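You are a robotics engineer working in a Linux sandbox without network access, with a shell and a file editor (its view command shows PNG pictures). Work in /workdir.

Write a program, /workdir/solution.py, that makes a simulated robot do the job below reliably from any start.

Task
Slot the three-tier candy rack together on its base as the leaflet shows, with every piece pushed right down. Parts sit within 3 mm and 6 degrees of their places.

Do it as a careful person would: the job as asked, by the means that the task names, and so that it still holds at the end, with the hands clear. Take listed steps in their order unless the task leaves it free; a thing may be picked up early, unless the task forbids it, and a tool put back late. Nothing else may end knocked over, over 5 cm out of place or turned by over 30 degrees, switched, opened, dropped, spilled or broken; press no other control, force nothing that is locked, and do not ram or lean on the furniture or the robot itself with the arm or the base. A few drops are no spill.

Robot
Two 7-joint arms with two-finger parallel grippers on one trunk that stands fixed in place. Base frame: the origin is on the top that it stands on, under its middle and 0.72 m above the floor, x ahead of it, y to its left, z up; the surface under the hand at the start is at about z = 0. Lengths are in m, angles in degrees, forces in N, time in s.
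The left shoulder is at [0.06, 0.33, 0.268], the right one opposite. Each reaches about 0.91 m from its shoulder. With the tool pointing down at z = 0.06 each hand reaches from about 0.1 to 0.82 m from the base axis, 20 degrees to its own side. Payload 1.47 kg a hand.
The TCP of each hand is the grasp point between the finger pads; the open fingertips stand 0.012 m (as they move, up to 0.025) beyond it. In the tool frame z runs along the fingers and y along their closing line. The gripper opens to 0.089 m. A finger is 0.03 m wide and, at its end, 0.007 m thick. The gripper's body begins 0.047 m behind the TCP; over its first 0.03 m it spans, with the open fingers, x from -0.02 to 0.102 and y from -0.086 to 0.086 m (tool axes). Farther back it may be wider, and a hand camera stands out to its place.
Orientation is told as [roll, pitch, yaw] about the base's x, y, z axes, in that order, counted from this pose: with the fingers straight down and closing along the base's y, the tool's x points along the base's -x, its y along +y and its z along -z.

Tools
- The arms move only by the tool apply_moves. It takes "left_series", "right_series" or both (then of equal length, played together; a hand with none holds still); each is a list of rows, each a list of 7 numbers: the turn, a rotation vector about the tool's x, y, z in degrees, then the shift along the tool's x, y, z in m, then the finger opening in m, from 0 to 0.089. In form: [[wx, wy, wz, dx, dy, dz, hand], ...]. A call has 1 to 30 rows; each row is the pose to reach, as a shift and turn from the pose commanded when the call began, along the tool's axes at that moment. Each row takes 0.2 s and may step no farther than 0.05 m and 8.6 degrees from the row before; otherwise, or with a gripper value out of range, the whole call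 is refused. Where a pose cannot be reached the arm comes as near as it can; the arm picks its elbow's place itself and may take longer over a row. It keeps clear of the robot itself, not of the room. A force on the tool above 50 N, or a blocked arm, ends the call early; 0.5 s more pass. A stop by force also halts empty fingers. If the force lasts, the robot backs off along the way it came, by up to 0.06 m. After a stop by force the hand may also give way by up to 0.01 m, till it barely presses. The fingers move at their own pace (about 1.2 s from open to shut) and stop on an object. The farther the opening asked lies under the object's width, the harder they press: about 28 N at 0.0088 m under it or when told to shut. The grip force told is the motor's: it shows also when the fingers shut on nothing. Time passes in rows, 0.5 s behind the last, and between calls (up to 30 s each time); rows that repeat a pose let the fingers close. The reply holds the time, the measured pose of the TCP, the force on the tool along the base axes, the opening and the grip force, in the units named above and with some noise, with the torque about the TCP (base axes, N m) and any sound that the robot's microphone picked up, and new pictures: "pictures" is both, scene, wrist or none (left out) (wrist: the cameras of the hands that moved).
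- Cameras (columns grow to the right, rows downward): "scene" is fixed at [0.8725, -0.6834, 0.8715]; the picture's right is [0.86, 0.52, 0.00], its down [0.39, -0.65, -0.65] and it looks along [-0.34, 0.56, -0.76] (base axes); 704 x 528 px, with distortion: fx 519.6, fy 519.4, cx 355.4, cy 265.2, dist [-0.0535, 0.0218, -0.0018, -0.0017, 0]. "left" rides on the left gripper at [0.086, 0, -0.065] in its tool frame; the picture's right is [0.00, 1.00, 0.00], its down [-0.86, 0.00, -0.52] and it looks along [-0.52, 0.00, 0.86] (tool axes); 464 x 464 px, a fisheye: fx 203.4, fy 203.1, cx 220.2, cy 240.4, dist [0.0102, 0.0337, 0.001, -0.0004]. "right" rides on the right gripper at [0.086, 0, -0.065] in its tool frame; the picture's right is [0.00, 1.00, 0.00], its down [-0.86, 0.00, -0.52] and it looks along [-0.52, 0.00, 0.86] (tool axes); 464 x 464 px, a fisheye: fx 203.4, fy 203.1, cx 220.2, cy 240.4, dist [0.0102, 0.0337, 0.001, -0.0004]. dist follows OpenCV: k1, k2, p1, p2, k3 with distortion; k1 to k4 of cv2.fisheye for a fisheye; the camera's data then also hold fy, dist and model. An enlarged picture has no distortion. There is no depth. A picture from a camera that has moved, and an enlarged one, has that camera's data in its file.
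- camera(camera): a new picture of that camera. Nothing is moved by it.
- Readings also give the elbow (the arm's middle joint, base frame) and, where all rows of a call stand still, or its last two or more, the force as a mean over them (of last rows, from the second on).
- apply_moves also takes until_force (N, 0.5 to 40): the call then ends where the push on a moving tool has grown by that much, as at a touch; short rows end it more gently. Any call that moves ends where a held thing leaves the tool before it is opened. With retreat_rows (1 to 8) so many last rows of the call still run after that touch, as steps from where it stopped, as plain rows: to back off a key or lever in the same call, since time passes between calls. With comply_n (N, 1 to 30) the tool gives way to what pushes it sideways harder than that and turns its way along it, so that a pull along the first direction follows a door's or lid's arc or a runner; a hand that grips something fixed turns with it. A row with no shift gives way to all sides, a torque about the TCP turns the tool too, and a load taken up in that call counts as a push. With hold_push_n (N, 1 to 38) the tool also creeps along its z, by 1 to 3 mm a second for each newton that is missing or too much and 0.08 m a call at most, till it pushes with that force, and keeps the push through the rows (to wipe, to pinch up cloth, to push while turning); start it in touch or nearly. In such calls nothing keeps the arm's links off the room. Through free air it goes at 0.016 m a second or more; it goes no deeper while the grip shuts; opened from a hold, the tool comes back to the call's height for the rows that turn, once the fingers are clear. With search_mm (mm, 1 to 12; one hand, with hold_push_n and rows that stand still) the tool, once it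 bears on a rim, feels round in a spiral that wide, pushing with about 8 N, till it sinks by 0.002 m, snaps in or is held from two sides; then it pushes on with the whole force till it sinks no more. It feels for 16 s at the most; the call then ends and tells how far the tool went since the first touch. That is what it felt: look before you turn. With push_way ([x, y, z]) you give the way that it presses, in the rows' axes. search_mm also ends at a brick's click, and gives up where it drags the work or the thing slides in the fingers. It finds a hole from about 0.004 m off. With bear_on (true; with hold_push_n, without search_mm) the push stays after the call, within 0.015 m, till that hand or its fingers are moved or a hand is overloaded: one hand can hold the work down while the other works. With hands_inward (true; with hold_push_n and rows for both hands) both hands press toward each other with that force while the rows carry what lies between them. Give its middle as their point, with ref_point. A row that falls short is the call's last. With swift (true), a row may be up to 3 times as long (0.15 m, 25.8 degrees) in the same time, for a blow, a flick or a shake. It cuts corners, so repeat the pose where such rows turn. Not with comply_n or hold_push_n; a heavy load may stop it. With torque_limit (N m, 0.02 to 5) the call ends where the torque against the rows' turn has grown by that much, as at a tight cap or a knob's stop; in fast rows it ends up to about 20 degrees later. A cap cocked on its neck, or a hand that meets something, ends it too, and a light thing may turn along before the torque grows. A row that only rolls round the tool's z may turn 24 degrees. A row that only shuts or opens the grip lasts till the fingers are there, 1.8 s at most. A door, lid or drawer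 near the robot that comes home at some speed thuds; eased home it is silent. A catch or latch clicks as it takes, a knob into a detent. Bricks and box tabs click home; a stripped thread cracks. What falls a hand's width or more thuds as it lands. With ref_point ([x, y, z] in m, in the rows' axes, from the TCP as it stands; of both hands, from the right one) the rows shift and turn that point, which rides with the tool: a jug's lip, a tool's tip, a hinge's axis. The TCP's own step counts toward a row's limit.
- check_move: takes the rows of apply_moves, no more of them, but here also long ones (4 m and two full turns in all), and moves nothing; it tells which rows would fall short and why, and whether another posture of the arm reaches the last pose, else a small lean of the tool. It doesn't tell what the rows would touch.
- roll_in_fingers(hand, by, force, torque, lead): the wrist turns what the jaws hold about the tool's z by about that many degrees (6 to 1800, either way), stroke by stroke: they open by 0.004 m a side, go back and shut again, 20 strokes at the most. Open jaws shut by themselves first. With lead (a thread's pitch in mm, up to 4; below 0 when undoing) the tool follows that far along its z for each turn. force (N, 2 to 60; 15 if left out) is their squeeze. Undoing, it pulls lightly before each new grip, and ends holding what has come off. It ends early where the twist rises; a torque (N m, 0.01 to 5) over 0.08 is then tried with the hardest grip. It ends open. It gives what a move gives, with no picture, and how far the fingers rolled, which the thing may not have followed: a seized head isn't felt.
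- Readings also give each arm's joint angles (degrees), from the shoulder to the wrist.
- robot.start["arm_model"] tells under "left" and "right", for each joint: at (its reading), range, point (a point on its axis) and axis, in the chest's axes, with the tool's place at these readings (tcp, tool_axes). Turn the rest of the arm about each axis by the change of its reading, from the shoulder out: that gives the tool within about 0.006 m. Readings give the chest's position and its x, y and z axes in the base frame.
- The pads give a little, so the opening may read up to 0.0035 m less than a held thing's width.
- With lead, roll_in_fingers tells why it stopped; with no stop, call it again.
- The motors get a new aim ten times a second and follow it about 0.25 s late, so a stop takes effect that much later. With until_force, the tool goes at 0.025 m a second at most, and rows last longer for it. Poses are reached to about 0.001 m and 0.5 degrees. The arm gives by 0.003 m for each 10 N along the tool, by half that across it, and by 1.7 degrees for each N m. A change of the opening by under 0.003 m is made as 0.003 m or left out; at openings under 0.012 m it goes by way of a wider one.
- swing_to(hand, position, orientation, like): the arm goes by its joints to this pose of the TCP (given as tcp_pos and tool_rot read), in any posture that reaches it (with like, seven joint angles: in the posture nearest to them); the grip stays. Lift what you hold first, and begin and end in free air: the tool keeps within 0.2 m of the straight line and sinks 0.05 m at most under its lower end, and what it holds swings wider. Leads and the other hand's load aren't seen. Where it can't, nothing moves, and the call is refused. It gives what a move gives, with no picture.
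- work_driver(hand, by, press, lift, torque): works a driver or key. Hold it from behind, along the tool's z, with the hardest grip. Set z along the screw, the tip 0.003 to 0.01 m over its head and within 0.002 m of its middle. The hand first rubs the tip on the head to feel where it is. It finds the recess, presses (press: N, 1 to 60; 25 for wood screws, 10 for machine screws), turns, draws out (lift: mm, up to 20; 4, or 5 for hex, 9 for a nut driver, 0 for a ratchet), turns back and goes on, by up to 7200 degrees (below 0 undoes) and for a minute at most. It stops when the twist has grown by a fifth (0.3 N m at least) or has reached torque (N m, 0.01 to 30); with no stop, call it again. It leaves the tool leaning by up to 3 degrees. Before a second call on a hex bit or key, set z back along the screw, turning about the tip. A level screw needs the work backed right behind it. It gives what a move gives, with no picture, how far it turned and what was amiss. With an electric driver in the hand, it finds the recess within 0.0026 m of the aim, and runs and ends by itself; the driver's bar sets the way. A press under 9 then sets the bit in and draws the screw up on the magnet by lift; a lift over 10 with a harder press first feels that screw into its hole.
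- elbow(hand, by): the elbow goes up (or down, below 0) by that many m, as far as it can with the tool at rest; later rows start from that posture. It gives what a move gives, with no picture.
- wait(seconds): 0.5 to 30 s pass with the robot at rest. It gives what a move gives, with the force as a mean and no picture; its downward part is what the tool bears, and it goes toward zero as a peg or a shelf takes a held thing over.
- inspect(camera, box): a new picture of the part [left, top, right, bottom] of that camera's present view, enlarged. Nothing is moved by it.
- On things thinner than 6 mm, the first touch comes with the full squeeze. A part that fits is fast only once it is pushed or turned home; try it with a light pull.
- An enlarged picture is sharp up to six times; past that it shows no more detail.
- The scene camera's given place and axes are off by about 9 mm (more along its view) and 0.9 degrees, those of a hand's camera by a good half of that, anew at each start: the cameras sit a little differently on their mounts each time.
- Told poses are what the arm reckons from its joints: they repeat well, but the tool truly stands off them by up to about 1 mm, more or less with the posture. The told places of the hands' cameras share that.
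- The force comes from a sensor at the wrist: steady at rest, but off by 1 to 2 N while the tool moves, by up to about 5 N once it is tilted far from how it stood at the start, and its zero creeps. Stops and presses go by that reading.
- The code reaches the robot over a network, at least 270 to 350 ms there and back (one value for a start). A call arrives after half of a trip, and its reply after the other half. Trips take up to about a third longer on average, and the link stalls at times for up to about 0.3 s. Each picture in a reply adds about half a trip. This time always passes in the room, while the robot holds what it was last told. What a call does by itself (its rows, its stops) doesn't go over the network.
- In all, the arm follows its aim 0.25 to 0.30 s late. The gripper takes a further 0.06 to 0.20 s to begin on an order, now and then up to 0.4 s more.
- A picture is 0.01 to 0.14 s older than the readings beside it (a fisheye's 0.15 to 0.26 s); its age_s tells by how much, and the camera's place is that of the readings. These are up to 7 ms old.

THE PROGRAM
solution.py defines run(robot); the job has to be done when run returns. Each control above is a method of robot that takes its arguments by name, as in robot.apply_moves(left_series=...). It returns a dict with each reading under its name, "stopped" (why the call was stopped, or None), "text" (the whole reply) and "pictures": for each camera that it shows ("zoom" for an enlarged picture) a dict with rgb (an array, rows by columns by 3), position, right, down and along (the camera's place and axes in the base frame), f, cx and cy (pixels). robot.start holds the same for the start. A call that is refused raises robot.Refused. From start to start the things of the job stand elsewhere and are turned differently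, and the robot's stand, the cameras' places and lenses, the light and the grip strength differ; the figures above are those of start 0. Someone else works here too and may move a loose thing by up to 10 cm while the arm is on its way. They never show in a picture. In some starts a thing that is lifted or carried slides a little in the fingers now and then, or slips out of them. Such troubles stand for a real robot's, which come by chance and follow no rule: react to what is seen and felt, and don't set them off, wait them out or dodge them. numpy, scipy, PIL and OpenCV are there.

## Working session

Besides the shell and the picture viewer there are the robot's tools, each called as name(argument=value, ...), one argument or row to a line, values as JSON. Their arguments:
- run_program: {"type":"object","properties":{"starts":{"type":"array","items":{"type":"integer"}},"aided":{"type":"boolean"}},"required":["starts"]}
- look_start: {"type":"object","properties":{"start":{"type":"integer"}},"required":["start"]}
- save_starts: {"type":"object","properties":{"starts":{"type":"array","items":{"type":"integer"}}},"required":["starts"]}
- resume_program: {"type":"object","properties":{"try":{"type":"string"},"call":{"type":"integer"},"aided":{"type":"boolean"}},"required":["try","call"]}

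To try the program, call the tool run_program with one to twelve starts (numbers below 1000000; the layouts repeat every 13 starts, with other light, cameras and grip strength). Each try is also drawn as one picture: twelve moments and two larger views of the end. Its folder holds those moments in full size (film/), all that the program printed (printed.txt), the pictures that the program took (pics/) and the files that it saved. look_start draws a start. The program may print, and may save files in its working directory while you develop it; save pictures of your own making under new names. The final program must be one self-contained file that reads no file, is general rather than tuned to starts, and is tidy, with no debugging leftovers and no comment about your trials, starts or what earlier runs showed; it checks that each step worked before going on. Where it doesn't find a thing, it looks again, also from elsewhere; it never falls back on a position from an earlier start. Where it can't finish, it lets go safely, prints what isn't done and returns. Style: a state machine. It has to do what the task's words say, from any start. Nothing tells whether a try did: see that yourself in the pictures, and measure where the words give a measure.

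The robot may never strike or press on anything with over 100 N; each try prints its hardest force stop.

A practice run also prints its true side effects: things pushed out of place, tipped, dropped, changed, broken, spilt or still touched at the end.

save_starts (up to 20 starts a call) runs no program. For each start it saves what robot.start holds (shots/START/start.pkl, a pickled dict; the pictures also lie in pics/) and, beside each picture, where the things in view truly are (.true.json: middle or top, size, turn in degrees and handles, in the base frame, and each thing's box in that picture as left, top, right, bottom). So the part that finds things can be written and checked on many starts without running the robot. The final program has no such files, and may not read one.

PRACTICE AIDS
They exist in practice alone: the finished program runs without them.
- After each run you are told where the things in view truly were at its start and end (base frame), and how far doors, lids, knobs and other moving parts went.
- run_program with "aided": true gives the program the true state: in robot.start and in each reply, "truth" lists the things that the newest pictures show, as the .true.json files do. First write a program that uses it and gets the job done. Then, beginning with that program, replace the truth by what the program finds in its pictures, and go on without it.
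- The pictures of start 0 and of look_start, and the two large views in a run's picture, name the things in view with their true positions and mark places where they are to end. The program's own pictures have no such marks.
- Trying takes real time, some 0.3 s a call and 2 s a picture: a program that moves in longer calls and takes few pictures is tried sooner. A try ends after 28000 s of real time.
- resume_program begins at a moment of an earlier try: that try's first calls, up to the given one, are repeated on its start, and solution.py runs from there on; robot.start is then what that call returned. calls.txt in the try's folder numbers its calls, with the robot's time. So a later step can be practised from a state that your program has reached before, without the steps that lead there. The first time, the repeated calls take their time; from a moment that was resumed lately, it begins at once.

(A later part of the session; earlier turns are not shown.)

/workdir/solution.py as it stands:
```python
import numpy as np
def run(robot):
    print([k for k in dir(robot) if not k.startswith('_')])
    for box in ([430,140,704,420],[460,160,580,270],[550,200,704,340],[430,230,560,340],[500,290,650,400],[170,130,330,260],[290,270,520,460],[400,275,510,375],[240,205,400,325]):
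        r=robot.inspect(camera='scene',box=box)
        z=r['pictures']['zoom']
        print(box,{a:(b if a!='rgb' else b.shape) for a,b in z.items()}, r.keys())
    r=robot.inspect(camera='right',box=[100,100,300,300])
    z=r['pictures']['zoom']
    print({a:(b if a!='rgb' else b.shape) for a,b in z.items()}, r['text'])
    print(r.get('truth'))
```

run_program(
  starts=[1],
  aided=true,
)

```text
start 1: the program ran to its end; ended at 5 s after 10 calls; force stops 0; side effects: none; picture: runs/003_start1/film.png
truly, at the start (base frame, m): stepped rack side middle [0.214, -0.15, 0.083], turned 45.0 degrees; stepped rack side middle [0.177, -0.113, 0.083], turned 45.0 degrees; slotted rack shelf middle [0.779, 0.134, 0.029], turned 45.0 degrees; slotted rack shelf middle [0.658, 0.254, 0.029], turned 45.0 degrees; slotted rack shelf middle [0.718, 0.194, 0.029], turned 45.0 degrees; rack lip middle [0.361, -0.297, 0.052], turned 45.0 degrees; rack lip middle [0.324, -0.26, 0.052], turned 45.0 degrees; rack lip middle [0.287, -0.223, 0.052], turned 45.0 degrees; rack header middle [0.25, -0.187, 0.07], turned 45.0 degrees; lane divider middle [0.536, 0.246, 0.033], turned 135.0 degrees; lane divider middle [0.569, 0.279, 0.033], turned 135.0 degrees; lane divider middle [0.601, 0.311, 0.033], turned 135.0 degrees; lane divider middle [0.634, 0.344, 0.033], turned 135.0 degrees; lane divider middle [0.666, 0.376, 0.033], turned 135.0 degrees; candy rack base middle [0.481, 0.007, 0.022], turned 45.0 degrees; rack jig board middle [0.481, 0.007, 0.023], turned 45.0 degrees
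truly, at the end (base frame, m): stepped rack side middle [0.214, -0.15, 0.083], turned 45.0 degrees; stepped rack side middle [0.177, -0.113, 0.083], turned 45.0 degrees; slotted rack shelf middle [0.779, 0.134, 0.029], turned 45.0 degrees; slotted rack shelf middle [0.658, 0.254, 0.029], turned 45.0 degrees; slotted rack shelf middle [0.718, 0.194, 0.029], turned 45.0 degrees; rack lip middle [0.361, -0.297, 0.052], turned 45.0 degrees; rack lip middle [0.324, -0.26, 0.052], turned 45.0 degrees; rack lip middle [0.287, -0.223, 0.052], turned 45.0 degrees; rack header middle [0.25, -0.187, 0.07], turned 45.0 degrees; lane divider middle [0.536, 0.246, 0.033], turned 135.0 degrees; lane divider middle [0.569, 0.279, 0.033], turned 135.0 degrees; lane divider middle [0.601, 0.311, 0.033], turned 135.0 degrees; lane divider middle [0.634, 0.344, 0.033], turned 135.0 degrees; lane divider middle [0.666, 0.376, 0.033], turned 135.0 degrees; candy rack base middle [0.481, 0.007, 0.022], turned 45.0 degrees; rack jig board middle [0.481, 0.007, 0.023], turned 45.0 degrees
e-04, 5.165e-01]), 'along': array([ 0.5165,  0.0011, -0.8562]), 'f': 362.3, 'cx': 286.8, 'cy': 338.1, 'age_s': 0.187, 'rgb': (464, 464, 3)} 1.78 times; it has an f, cx and cy of its own
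[{'name': 'stepped rack side', 'centre': [0.214, -0.15, 0.083], 'size': [0.216, 0.009, 0.138], 'yaw': 45.0, 'tilt': 0, 'foot_top_z': [0.014, 0.152]}, {'name': 'stepped rack side', 'centre': [0.177, -0.113, 0.083], 'size': [0.216, 0.009, 0.138], 'yaw': 45.0, 'tilt': 0, 'foot_top_z': [0.014, 0.152]}, {'name': 'slotted rack shelf', 'centre': [0.779, 0.134, 0.029], 'size': [0.24, 0.055, 0.009], 'yaw': 45.0, 'tilt': 0, 'foot_top_z': [0.024, 0.033]}, {'name': 'slotted rack shelf', 'centre': [0.658, 0.254, 0.029], 'size': [0.24, 0.055, 0.009], 'yaw': 45.0, 'tilt': 0, 'foot_top_z': [0.024, 0.033]}, {'name': 'slotted rack shelf', 'centre': [0.718, 0.194, 0.029], 'size': [0.24, 0.055, 0.009], 'yaw': 45.0, 'tilt': 0, 'foot_top_z': [0.024, 0.033]}, {'name': 'rack lip', 'centre': [0.361, -0.297, 0.052], 'size': [0.24, 0.006, 0.075], 'yaw': 45.0, 'tilt': 0, 'foot_top_z': [0.014, 0.089]}, {'name': 'rack lip', 'centre': [0.324, -0.26, 0.052], 'size': [0.24, 0.006, 0.075], 'yaw': 45.0, 'tilt': 0, 'foot_top_z': [0.014, 0.089]}, {'name': 'rack lip', 'centre': [0.287, -0.223, 0.052], 'size': [0.24, 0.006, 0.075], 'yaw': 45.0, 'tilt': 0, 'foot_top_z': [0.014, 0.089]}, {'name': 'rack header', 'centre': [0.25, -0.187, 0.07], 'size': [0.24, 0.006, 0.112], 'yaw': 45.0, 'tilt': 0, 'foot_top_z': [0.014, 0.126]}, {'name': 'lane divider', 'centre': [0.536, 0.246, 0.033], 'size': [0.052, 0.006, 0.034], 'yaw': 135.0, 'tilt': 0, 'foot_top_z': [0.016, 0.05]}, {'name': 'lane divider', 'centre': [0.569, 0.279, 0.033], 'size': [0.052, 0.006, 0.034], 'yaw': 135.0, 'tilt': 0, 'foot_top_z': [0.016, 0.05]}, {'name': 'lane divider', 'centre': [0.601, 0.311, 0.033], 'size': [0.052, 0.006, 0.034], 'yaw': 135.0, 'tilt': 0, 'foot_top_z': [0.016, 0.05]}, {'name': 'lane divider', 'centre': [0.634, 0.344, 0.033], 'size':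 [0.052, 0.006, 0.034], 'yaw': 135.0, 'tilt': 0, 'foot_top_z': [0.016, 0.05]}, {'name': 'lane divider', 'centre': [0.666, 0.376, 0.033], 'size': [0.052, 0.006, 0.034], 'yaw': 135.0, 'tilt': 0, 'foot_top_z': [0.016, 0.05]}, {'name': 'candy rack base', 'centre': [0.481, 0.007, 0.022], 'size': [0.25, 0.22, 0.015], 'yaw': 45.0, 'tilt': 0, 'foot_top_z': [0.014, 0.029]}, {'name': 'rack jig board', 'centre': [0.481, 0.007, 0.023], 'size': [0.88, 0.33, 0.046], 'yaw': 45.0, 'tilt': 0, 'foot_top_z': [0.0, 0.046]}]
```

```bash
cd /workdir; ls runs/003_start1 runs/003_start1/pics; cut -c1-600 runs/003_start1/printed.txt | head -12; cat runs/003_start1/calls.txt
```

```text
runs/003_start1:
calls.txt
film
film.png
pics
printed.txt
solution.py

runs/003_start1/pics:
000_left.json
000_left.png
000_right.json
000_right.png
000_scene.json
000_scene.png
001_zoom.json
001_zoom.png
002_zoom.json
002_zoom.png
003_zoom.json
003_zoom.png
004_zoom.json
004_zoom.png
005_zoom.json
005_zoom.png
006_zoom.json
006_zoom.png
007_zoom.json
007_zoom.png
008_zoom.json
008_zoom.png
009_zoom.json
009_zoom.png
010_zoom.json
010_zoom.png
['Refused', 'start']
[430, 140, 704, 420] {'position': array([1.303 , 0.2499, 0.8182]), 'right': array([-0.1954,  0.9807,  0.    ]), 'down': array([ 0.67  ,  0.1335, -0.7303]), 'along': array([-0.7162, -0.1427, -0.6832]), 'f': 973.6, 'cx': 33.4, 'cy': 233.2, 'age_s': 0.1, 'rgb': (525, 704, 3)} dict_keys(['stopped', 'text', '1.83 times; it has an f, cx and cy of its own', 'truth', 'pictures'])
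[460, 160, 580, 270] {'position': array([1.303 , 0.2499, 0.8182]), 'right': array([-0.1954,  0.9807,  0.    ]), 'down': array([ 0.67  ,  0.1335, -0.7303]), 'along': array([-0.7162, -0.1427, -0.6832]), 'f': 2513.5, 'cx': -432.2, 'cy': 501.1, 'age_s': 0.084, 'rgb': (525, 704, 3)} dict_keys(['stopped', 'text', '4.72 times; it has an f, cx and cy of its own', 'truth', 'pictures'])
[550, 200, 704, 340] {'position': array([1.303 , 0.2499, 0.8182]), 'right': array([-0.1954,  0.9807,  0.    ]), 'down': array([ 0.67  ,  0.1335, -0.7303]), 'along': array([-0.7162, -0.1427, -0.6832]), 'f': 1951.7, 'cx': -640.2, 'cy': 242.5, 'age_s': 0.104, 'rgb': (525, 704, 3)} dict_keys(['stopped', 'text', '3.66 times; it has an f, cx and cy of its own', 'truth', 'pictures'])
[430, 230, 560, 340] {'position': array([1.303 , 0.2499, 0.8182]), 'right': array([-0.1954,  0.9807,  0.    ]), 'down': array([ 0.67  ,  0.1335, -0.7303]), 'along': array([-0.7162, -0.1427, -0.6832]), 'f': 2515.4, 'cx': -312.8, 'cy': 166.9, 'age_s': 0.09, 'rgb': (525, 704, 3)} dict_keys(['stopped', 'text', '4.72 times; it has an f, cx and cy of its own', 'truth', 'pictures'])
[500, 290, 650, 400] {'position': array([1.303 , 0.2499, 0.8182]), 'right': array([-0.1954,  0.9807,  0.    ]), 'down': array([ 0.67  ,  0.1335, -0.7303]), 'along': array([-0.7162, -0.1427, -0.6832]), 'f': 2409.2, 'cx': -657.7, 'cy': -106.3, 'age_s': 0.094, 'rgb': (525, 704, 3)} dict_keys(['stopped', 'text', '4.52 times; it has an f, cx and cy of its own', 'truth', 'pictures'])
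[170, 130, 330, 260] {'position': array([1.303 , 0.2499, 0.8182]), 'right': array([-0.1954,  0.9807,  0.    ]), 'down': array([ 0.67  ,  0.1335, -0.7303]), 'along': array([-0.7162, -0.1427, -0.6832]), 'f': 2134.3, 'cx': 776.6, 'cy': 545.1, 'age_s': 0.107, 'rgb': (525, 704, 3)} dict_keys(['stopped', 'text', '4.01 times; it has an f, cx and cy of its own', 'truth', 'pictures'])
[290, 270, 520, 460] {'position': array([1.303 , 0.2499, 0.8182]), 'right': array([-0.1954,  0.9807,  0.    ]), 'down': array([ 0.67  ,  0.1335, -0.7303]), 'along': array([-0.7162, -0.1427, -0.6832]), 'f': 1448.4, 'cx': 214.2, 'cy': -13.2, 'age_s': 0.114, 'rgb': (525, 704, 3)} dict_keys(['stopped', 'text', '2.72 times; it has an f, cx and cy of its own', 'truth', 'pictures'])
[400, 275, 510, 375] {'position': array([1.303 , 0.2499, 0.8182]), 'right': array([-0.1954,  0.9807,  0.    ]), 'down': array([ 0.67  ,  0.1335, -0.7303]), 'along': array([-0.7162, -0.1427, -0.6832]), 'f': 2766.5, 'cx': -169.0, 'cy': -51.2, 'age_s': 0.094, 'rgb': (525, 704, 3)} dict_keys(['stopped', 'text', '5.19 times; it has an f, cx and cy of its own', 'truth', 'pictures'])
[240, 205, 400, 325] {'position': array([1.303 , 0.2499, 0.8182]), 'right': array([-0.1954,  0.9807,  0.    ]), 'down': array([ 0.67  ,  0.1335, -0.7303]), 'along': array([-0.7162, -0.1427, -0.6832]), 'f': 2323.6, 'cx': 506.6, 'cy': 262.9, 'age_s': 0.097, 'rgb': (525, 704, 3)} dict_keys(['stopped', 'text', '4.36 times; it has an f, cx and cy of its own', 'truth', 'pictures'])
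{'position': array([ 0.2837, -0.1283,  0.3716]), 'right': array([-7.e-04,  1.e+00,  9.e-04]), 'down': array([8.562e-01, 1.000e-04, 5.165e-01]), 'along': array([ 0.5165,  0.0011, -0.8562]), 'f': 362.3, 'cx': 286.8, 'cy': 338.1, 'age_s': 0.187, 'rgb': (464, 464, 3)} 1.78 times; it has an f, cx and cy of its own
[{'name': 'stepped rack side', 'centre': [0.214, -0.15, 0.083], 'size': [0.216, 0.009, 0.138], 'yaw': 45.0, 'tilt': 0, 'foot_top_z': [0.014, 0.152]}, {'name': 'stepped rack side', 'centre': [0.177, -0.113, 0.083], 'size': [0.216, 0.009, 0.138], 'yaw': 45.0, 'tilt': 0, 'foot_top_z': [0.014, 0.152]}, {'name': 'slotted rack shelf', 'centre': [0.779, 0.134, 0.029], 'size': [0.24, 0.055, 0.009], 'yaw': 45.0, 'tilt': 0, 'foot_top_z': [0.024, 0.033]}, {'name': 'slotted rack shelf', 'centre': [0.658, 0.254, 0.029], 'size': [0.24, 0.055, 0.009], 'yaw': 45.0, 'tilt': 0, 'foot_top_z': [0.024, 0.033]}, {'
1 0.2 s inspect
2 0.7 s inspect
3 1.3 s inspect
4 1.8 s inspect
5 2.2 s inspect
6 2.7 s inspect
7 3.3 s inspect
8 3.8 s inspect
9 4.2 s inspect
10 4.7 s inspect
```

```bash
cd /workdir; cat > mont.py <<'EOF'
import sys
from PIL import Image
out=sys.argv[1]; cols=int(sys.argv[2]); fs=sys.argv[3:]
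ims=[Image.open(f).convert('RGB') for f in fs]
w=max(i.width for i in ims); h=max(i.height for i in ims)
W=Image.new('RGB',(w*cols,h*((len(ims)+cols-1)//cols)))
for j,i in enumerate(ims): W.paste(i,(w*(j%cols),h*(j//cols)))
W.save(out)
EOF
python3 mont.py /tmp/m.png 2 runs/003_start1/pics/00{2,3,4,5}_zoom.png; python3 mont.py /tmp/m2.png 2 runs/003_start1/pics/00{6,7,8,9}_zoom.png
```

```text
(no output)
```

View /tmp/m.png

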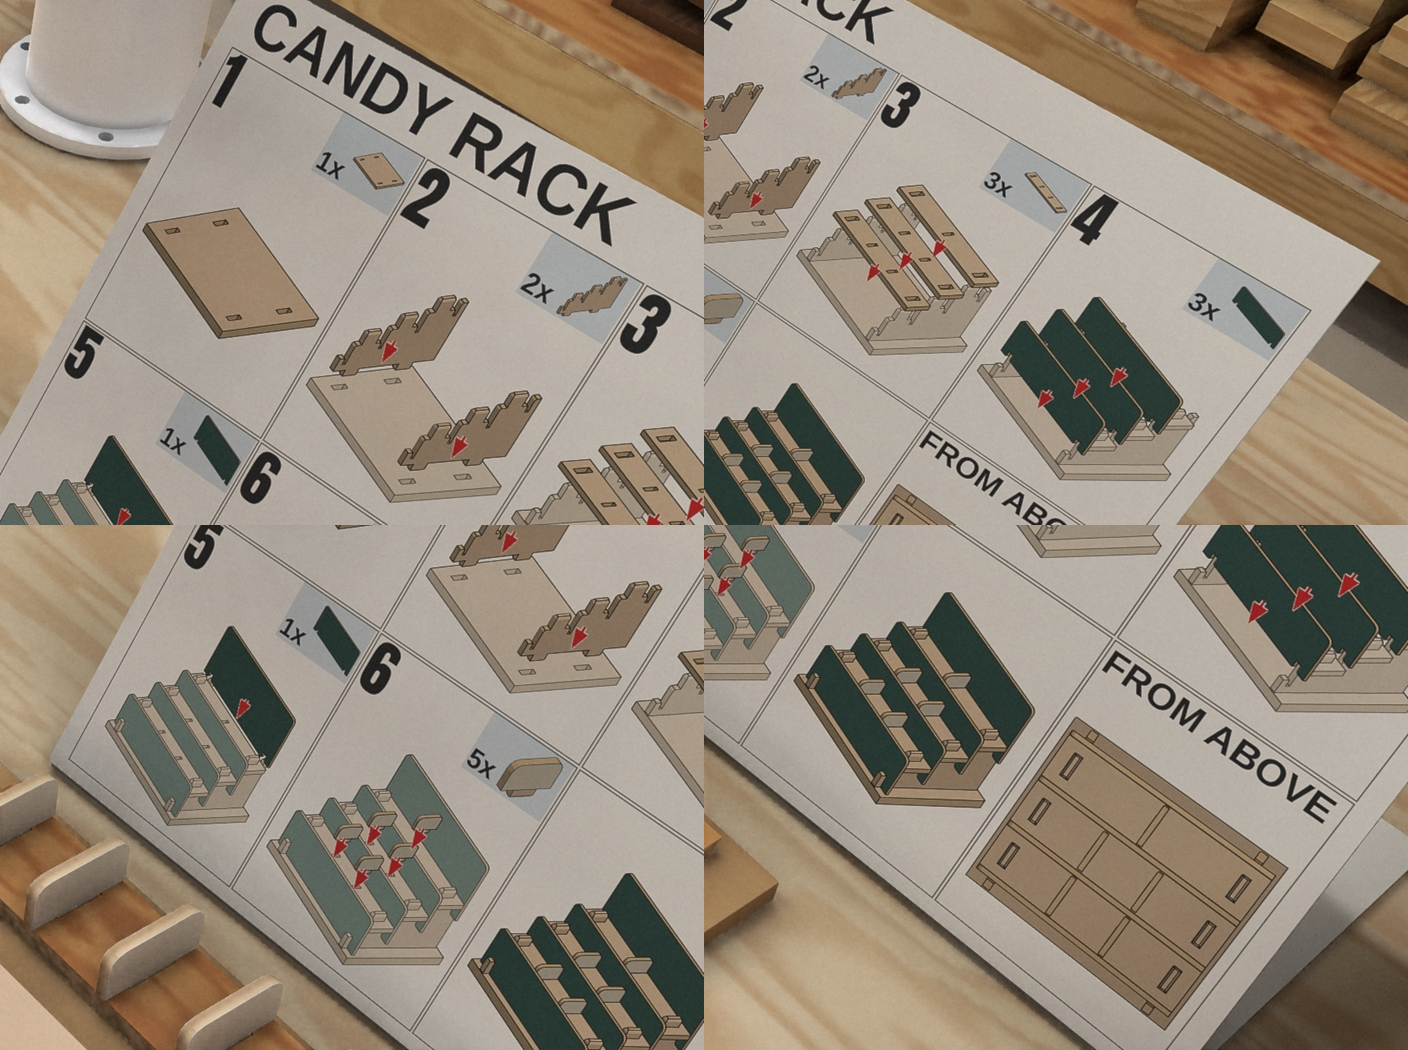

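View /tmp/m2.png

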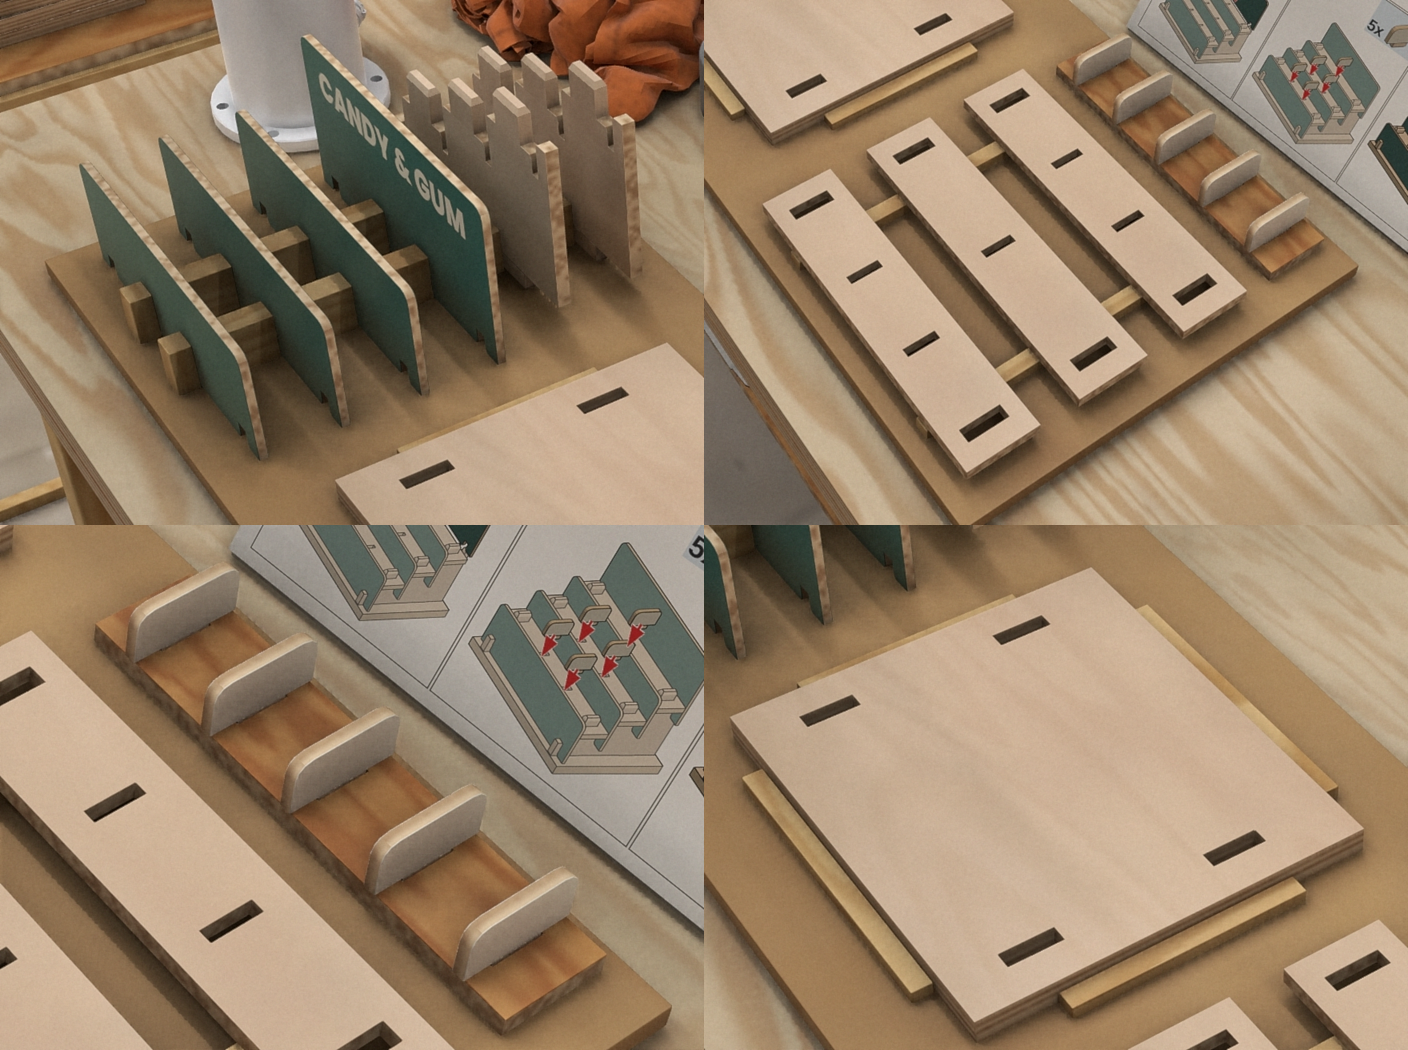

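```bash
mkdir -p /workdir/dev; cd /workdir/dev; cat > lib0.py <<'EOF'
import numpy as np, pickle
from scipy.spatial.transform import Rotation as Rot
R0=np.diag([-1.,1.,-1.])
def Rz(d): return Rot.from_euler('z',d,degrees=True).as_matrix()
def ori(yaw=0,pitch=0,roll=0):
    return Rot.from_euler('xyz',[roll,pitch,yaw],degrees=True).as_matrix()@R0
LOG=[]
class Bot:
    def __init__(s,robot):
        s.r=robot; s.st=dict(robot.start); s.gap={h:min(0.089,s.st[h+'_finger_gap']) for h in('left','right')}
    def up(s,rep,tag=''):
        for k,v in rep.items():
            if k.startswith(('left_','right_')) or k in('clock','truth','stopped'): s.st[k]=v
        LOG.append((tag,{k:v for k,v in rep.items()}))
        return rep
    def pose(s,h):
        r=s.st[h+'_tool_rot']
        return np.array(s.st[h+'_tcp_pos']),ori(r[2],r[1],r[0])
    def move(s,h,p=None,R=None,gap=None,step=0.04,astep=8,hold=0,show=True,tag='',**kw):
        p0,Rc=s.pose(h)
        p=p0 if p is None else np.array(p,float); R=Rc if R is None else R
        if gap is not None: s.gap[h]=gap
        d=Rc.T@(p-p0); w=Rot.from_matrix(Rc.T@R).as_rotvec(degrees=True)
        n=max(1,int(np.ceil(max(np.linalg.norm(d)/step,np.linalg.norm(w)/astep))))
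        n=min(n,30-hold)
        rows=[[*map(float,w*k/n),*map(float,d*k/n),s.gap[h]] for k in list(range(1,n+1))+[n]*hold]
        rep=s.up(s.r.apply_moves(**{h+'_series':rows},**kw),tag)
        if show: s.show(h,rep,tag,p)
        return rep
    def show(s,h,rep,tag='',p=None):
        print(tag,h,'t',rep['clock'],'aim',None if p is None else np.round(p,4),rep[h+'_tcp_pos'],rep[h+'_tool_rot'],'F',rep[h+'_force'],'M',rep[h+'_moment'],'gap',rep[h+'_finger_gap'],rep[h+'_gripper_force'],'q',rep[h+'_joint angles'],rep['stopped'] or '')
    def cam(s,h,tag=''):
        return s.up(s.r.camera(camera=h),tag)
    def zoom(s,h,box,tag=''):
        return s.up(s.r.inspect(camera=h,box=[int(b) for b in box]),tag)
    def save(s):
        pickle.dump(LOG,open('log.pkl','wb'))
EOF
cat > e1.py <<'EOF'
def run(robot):
    b=Bot(robot)
    h='right'
    for p,yaw in (([0.50,-0.055,0.20],0),([0.535,-0.1,0.20],-90),([0.535,-0.055,0.13],-45)):
        r=b.move(h,p,ori(yaw),pictures='wrist')
        b.zoom(h,[70,0,370,300])
    print(r['text'])
    b.move(h,[0.45,-0.2,0.25],ori(-10))
    b.move(h,[0.405,-0.355,0.25],ori(-90),pictures='wrist')
    b.zoom(h,[70,0,370,300])
    # look at the sides from the robot's side
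    b.move(h,[0.33,-0.355,0.25],ori(0),pictures='wrist')
    b.move(h,[0.31,-0.355,0.16],ori(0,-20),pictures='wrist')
    b.zoom(h,[70,60,370,360])
    b.move(h,[0.33,-0.355,0.25],ori(0))
    b.save()
EOF
cat lib0.py e1.py > ../solution.py
```

```text
(no output)
```

run_program(
  starts=[0],
)

```text
start 0: the program ran to its end; ended at 21 s after 13 calls; force stops 0; side effects: none; picture: runs/004_start0/film.png
truly, at the start (base frame, m): stepped rack side middle [0.457, -0.355, 0.083], turned 90.0 degrees; stepped rack side middle [0.405, -0.355, 0.083], turned 90.0 degrees; slotted rack shelf middle [0.656, 0.245, 0.029], turned 90.0 degrees; slotted rack shelf middle [0.486, 0.245, 0.029], turned 90.0 degrees; slotted rack shelf middle [0.571, 0.245, 0.029], turned 90.0 degrees; rack lip middle [0.665, -0.355, 0.052], turned 90.0 degrees; rack lip middle [0.613, -0.355, 0.052], turned 90.0 degrees; rack lip middle [0.561, -0.355, 0.052], turned 90.0 degrees; rack header middle [0.509, -0.355, 0.07], turned 90.0 degrees; lane divider middle [0.405, 0.153, 0.033], turned 180.0 degrees; lane divider middle [0.405, 0.199, 0.033], turned 180.0 degrees; lane divider middle [0.405, 0.245, 0.033], turned 180.0 degrees; lane divider middle [0.405, 0.291, 0.033], turned 180.0 degrees; lane divider middle [0.405, 0.337, 0.033], turned 180.0 degrees; candy rack leaflet middle [0.249, 0.238, 0.133], turned 90.0 degrees; candy rack base middle [0.535, -0.055, 0.022], turned 90.0 degrees
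truly, at the end (base frame, m): stepped rack side middle [0.457, -0.355, 0.083], turned 90.0 degrees; stepped rack side middle [0.405, -0.355, 0.083], turned 90.0 degrees; slotted rack shelf middle [0.656, 0.245, 0.029], turned 90.0 degrees; slotted rack shelf middle [0.486, 0.245, 0.029], turned 90.0 degrees; slotted rack shelf middle [0.571, 0.245, 0.029], turned 90.0 degrees; rack lip middle [0.665, -0.355, 0.052], turned 90.0 degrees; rack lip middle [0.613, -0.355, 0.052], turned 90.0 degrees; rack lip middle [0.561, -0.355, 0.052], turned 90.0 degrees; rack header middle [0.509, -0.355, 0.07], turned 90.0 degrees; lane divider middle [0.405, 0.153, 0.033], turned 180.0 degrees; lane divider middle [0.405, 0.199, 0.033], turned 180.0 degrees; lane divider middle [0.405, 0.245, 0.033], turned 180.0 degrees; lane divider middle [0.405, 0.291, 0.033], turned 180.0 degrees; lane divider middle [0.405, 0.337, 0.033], turned 180.0 degrees; candy rack leaflet middle [0.249, 0.238, 0.133], turned 90.0 degrees; orange t-shirt middle [0.233, -0.578, 0.044], its own corners (two of the hem, then the upper outer ends) [[0.327, -0.57, 0.003], [0.223, -0.596, 0.002], [0.314, -0.449, 0.012], [0.302, -0.637, 0.001]], the middle of its top edge [0.123, -0.546, 0.005], 12% lying open
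 right t 1.8 aim [ 0.5   -0.055  0.2  ] [0.5004, -0.0548, 0.2003] [-0.2, 0.1, -0.2] F [0.1, 0.2, 0.3] M [-0.02, -0.01, 0.0] gap 0.0888 0.1 q [86.4, 20.4, -61.0, 107.5, 19.7, 63.8, -161.8] 
 right t 5.7 aim [ 0.535 -0.1    0.2  ] [0.5353, -0.1004, 0.1992] [0.2, 0.0, -89.9] F [-0.1, -0.1, -0.7] M [0.0, -0.01, -0.01] gap 0.0888 0.1 q [88.5, 34.7, -76.4, 104.6, 36.0, 70.1, -88.9] 
 right t 8.4 aim [ 0.535 -0.055  0.13 ] [0.534, -0.0544, 0.1304] [0.0, 0.2, -44.9] F [-0.1, 0.5, -0.3] M [-0.07, -0.02, 0.0] gap 0.0888 0.1 q [80.3, 35.8, -59.7, 104.6, 35.6, 60.8, -128.4] 
clock: 8.4
left_tcp_pos: [0.4112, 0.2122, 0.3164]
left_tool_rot: [0.0, 0.0, 0.0]
left_force: [0.0, 0.0, 0.1]
left_moment: [0.0, 0.01, 0.0]
left_finger_gap: 0.0888
left_gripper_force: 0.1
left_joint angles: [37.6, -22.1, -15.7, 123.3, -6.0, 78.1, -155.8]
left_elbow: [0.0179, 0.38, 0.5591]
right_tcp_pos: [0.534, -0.0544, 0.1304]
right_tool_rot: [0.0, 0.2, -44.9]
right_force: [-0.1, 0.5, -0.3]
right_moment: [-0.07, -0.02, 0.0]
right_finger_gap: 0.0888
right_gripper_force: 0.1
right_joint angles: [80.3, 35.8, -59.7, 104.6, 35.6, 60.8, -128.4]
right_elbow: [0.137, -0.148, 0.4901]
right joints allow a turn about the tool's z of: [320.0, -60.0]
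chest position: [-0.0, -0.0002, 0.268]
chest axes: [[1.0, 0.0, 0.0], [0.0, 1.0, 0.0], [0.0, 0.0, 1.0]]
 right t 11.3 aim [ 0.45 -0.2   0.25] [0.4504, -0.2006, 0.2494] [0.1, -0.2, -10.0] F [0.0, 0.1, -0.3] M [0.0, 0.0, 0.0] gap 0.0888 0.1 q [136.5, 22.4, -125.1, 125.5, 19.5, 68.8, -168.0] 
 right t 14.4 aim [ 0.405 -0.355  0.25 ] [0.4048, -0.3544, 0.2509] [0.0, 0.1, -90.2] F [-0.1, 1.1, 0.0] M [-0.15, -0.03, 0.01] gap 0.0888 0.0 q [118.5, 39.0, -133.6, 135.7, 28.2, 75.4, -119.8] 
 right t 18.2 aim [ 0.33  -0.355  0.25 ] [0.3406, -0.354, 0.2499] [-0.3, 0.2, -12.2] F [0.1, 0.4, -0.4] M [-0.05, 0.02, -0.01] gap 0.0888 0.0 q [169.7, 39.0, -175.5, 146.8, 2.7, 72.4, -175.4] 
 right t 19.4 aim [ 0.31  -0.355  0.16 ] [0.3389, -0.3523, 0.2449] [-0.6, -1.0, -11.7] F [0.2, 1.1, -0.4] M [-0.14, 0.0, -0.01] gap 0.0888 0.1 q [169.7, 40.5, -174.9, 148.7, 2.8, 70.8, -175.5] 
 right t 21.1 aim [ 0.33  -0.355  0.25 ] [0.3387, -0.3514, 0.2452] [-0.8, -0.7, -11.2] F [0.4, 0.5, -0.2] M [-0.07, 0.05, -0.01] gap 0.0888 0.0 q [169.8, 40.3, -174.7, 148.5, 2.7, 71.0, -175.8]
```

```bash
cd /workdir; ls runs/004_start0 runs/004_start0/pics | grep -v json | tr '\n' ' '; python3 mont.py /tmp/m.png 3 $(ls runs/004_start0/pics/*.png | tail -n +4 | head -9)
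```

```text
runs/004_start0: calls.txt film film.png log.pkl pics printed.txt solution.py  runs/004_start0/pics: 000_left.png 000_right.png 000_scene.png 001_right.png 002_zoom.png 003_right.png 005_zoom.png 006_right.png 007_zoom.png 010_right.png 011_zoom.png 012_right.png 014_right.png 015_zoom.png 
```

View /tmp/m.png

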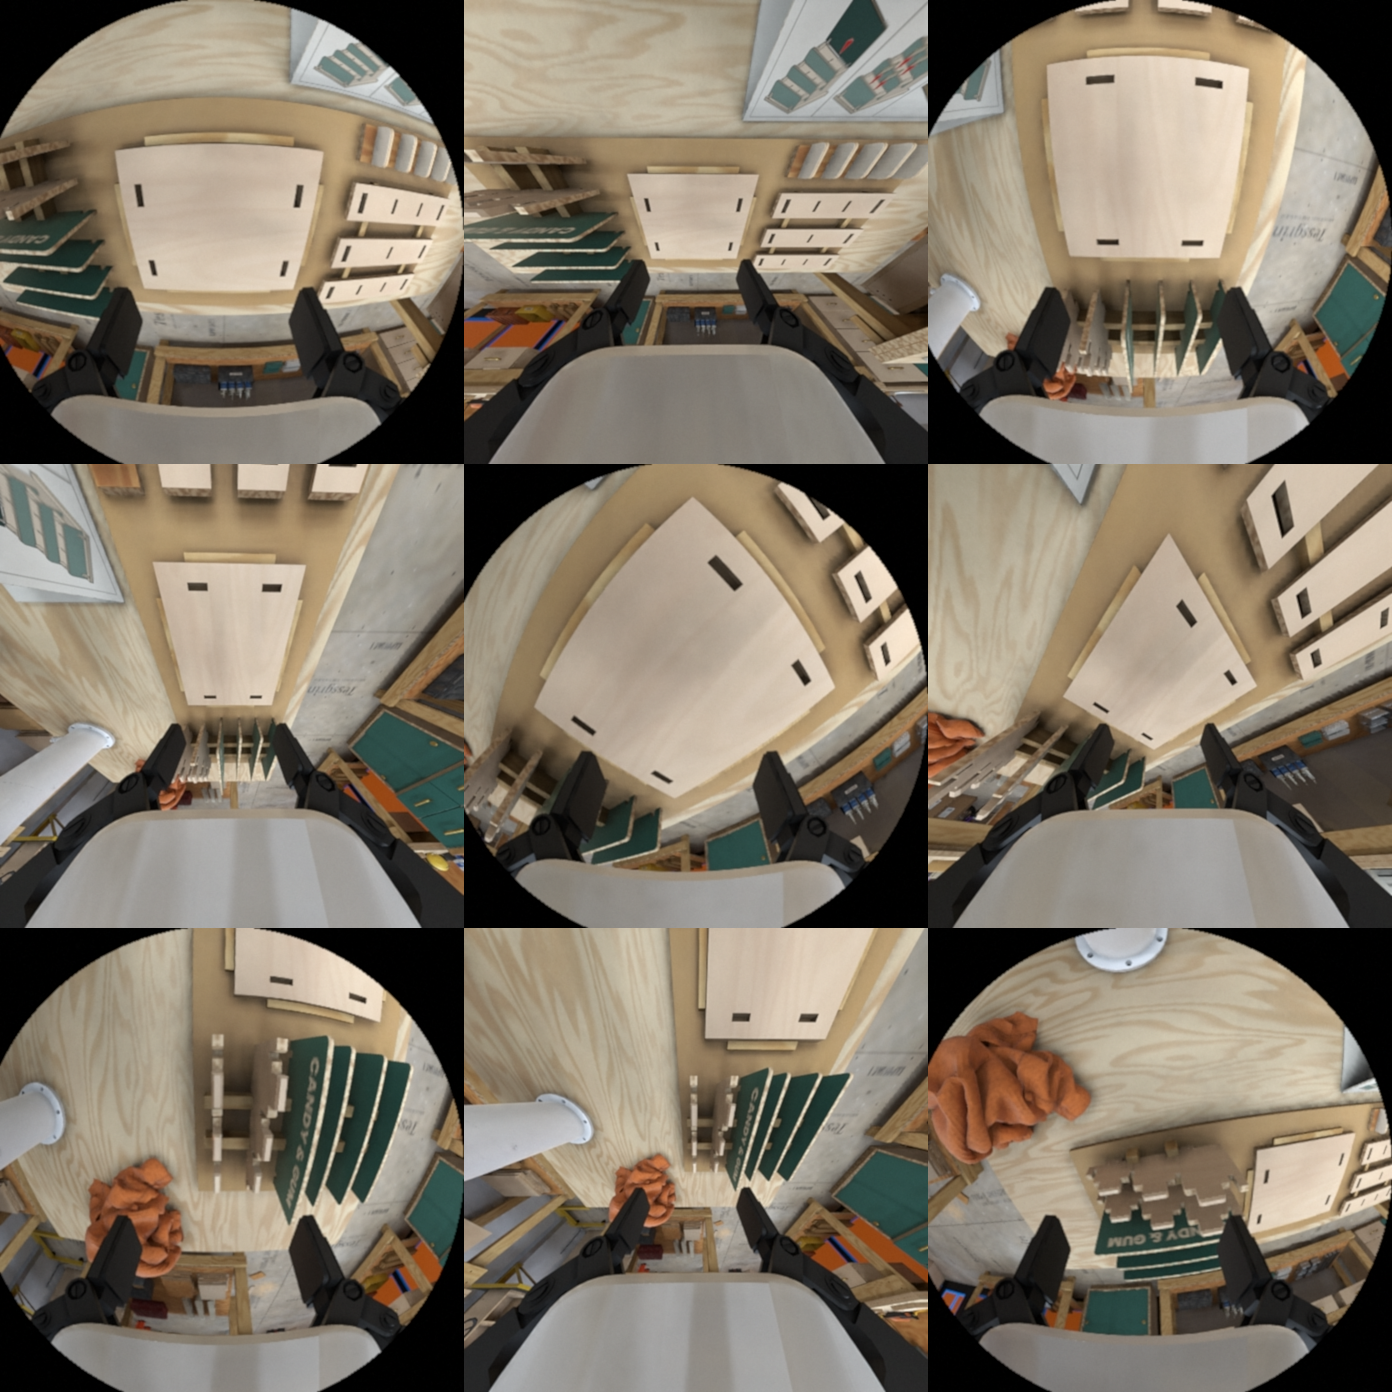

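```bash
cd /workdir/dev; cat > vis0.py <<'EOF'
import numpy as np, cv2, json, pickle
from PIL import Image, ImageDraw
def load(path):
    p=json.load(open(path[:-4]+'.json')); p['rgb']=np.array(Image.open(path).convert('RGB')); return p
def proj(p,X):
    A=np.array([p['right'],p['down'],p['along']]); c=(np.asarray(X)-np.array(p['position']))@A.T
    fx=p['f']; fy=p.get('fy',fx); m=p.get('model')
    if m=='fisheye':
        r=np.hypot(c[...,0],c[...,1])+1e-12; t=np.arctan2(r,c[...,2]); k=p['dist']
        td=t*(1+k[0]*t**2+k[1]*t**4+k[2]*t**6+k[3]*t**8); x=c[...,0]/r*td; y=c[...,1]/r*td
    else:
        x=c[...,0]/c[...,2]; y=c[...,1]/c[...,2]
        if m=='radial':
            k=p['dist']; r2=x*x+y*y; g=1+k[0]*r2+k[1]*r2**2+k[4]*r2**3
            x,y=x*g+2*k[2]*x*y+k[3]*(r2+2*x*x),y*g+k[2]*(r2+2*y*y)+2*k[3]*x*y
    return np.stack([fx*x+p['cx'],fy*y+p['cy']],-1)
def rect(p,o,a,b,ra,rb,res=0.0003,grid=0.01):
    sa=np.arange(ra[0],ra[1],res); sb=np.arange(rb[1],rb[0],-res)
    X=np.array(o)+sa[None,:,None]*np.array(a)+sb[:,None,None]*np.array(b)
    uv=proj(p,X).astype(np.float32)
    im=Image.fromarray(cv2.remap(p['rgb'],uv[...,0],uv[...,1],cv2.INTER_CUBIC))
    if grid:
        d=ImageDraw.Draw(im)
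        for g in np.arange(np.ceil(ra[0]/grid),ra[1]/grid):
            x=(g*grid-ra[0])/res; d.line([x,0,x,8],fill='red'); d.text((x+1,8),str(int(round(g*grid*1000))),fill='blue')
            for g2 in np.arange(np.ceil(rb[0]/grid),rb[1]/grid):
                y=(rb[1]-g2*grid)/res; d.point([x,y],fill='red')
        for g in np.arange(np.ceil(rb[0]/grid),rb[1]/grid):
            y=(rb[1]-g*grid)/res; d.line([0,y,8,y],fill='red'); d.text((10,y-5),str(int(round(g*grid*1000))),fill='blue')
    return im
def mont(ims,cols,out='/tmp/m.png'):
    ims=[i if isinstance(i,Image.Image) else Image.fromarray(i) for i in ims]
    w=max(i.width for i in ims); h=max(i.height for i in ims)
    W=Image.new('RGB',(w*cols,h*((len(ims)+cols-1)//cols)))
    for j,i in enumerate(ims): W.paste(i,(w*(j%cols),h*(j//cols)))
    W.save(out)
EOF
python3 -c "
from vis0 import *
d='../runs/003_start1/pics/'
s=np.sqrt(.5); u=np.array([s,-s,0]); v=np.array([s,s,0]); c=np.array([0.481,0.007,0])
ims=[rect(load(d+'009_zoom.png'),c+[0,0,0.029],v,-u,(-.15,.15),(-.13,.13),0.0004),rect(load(d+'007_zoom.png'),c+[0,0,0.033],v,-u,(.15,.45),(-.17,.09),0.0004)]
mont(ims,2)
for n in ['002','005','007']: print(json.load(open('../runs/004_start0/pics/'+n+'_zoom.json')))
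"
cat ../runs/004_start0/calls.txt | head -5
```

```text
{'position': [0.4131, -0.0549, 0.2642], 'right': [0.0025, 1.0, -0.001], 'down': [0.8557, -0.0015, 0.5175], 'along': [0.5174, -0.0022, -0.8557], 'f': 108.2, 'cx': 231.8, 'cy': 231.8, 'age_s': 0.237}
{'position': [0.5338, -0.0139, 0.2635], 'right': [1.0, 0.0032, 0.0031], 'down': [0.0012, -0.8559, 0.5172], 'along': [0.0043, -0.5172, -0.8559], 'f': 108.2, 'cx': 231.8, 'cy': 231.8, 'age_s': 0.233}
{'position': [0.4724, 0.0062, 0.195], 'right': [0.7066, 0.7076, -0.0013], 'down': [0.6073, -0.6055, 0.5145], 'along': [0.3633, -0.3644, -0.8575], 'f': 108.2, 'cx': 231.8, 'cy': 231.8, 'age_s': 0.215}
1 1.8 s apply_moves
2 2.2 s inspect
3 5.7 s apply_moves
4 6.2 s inspect
5 8.4 s apply_moves
```

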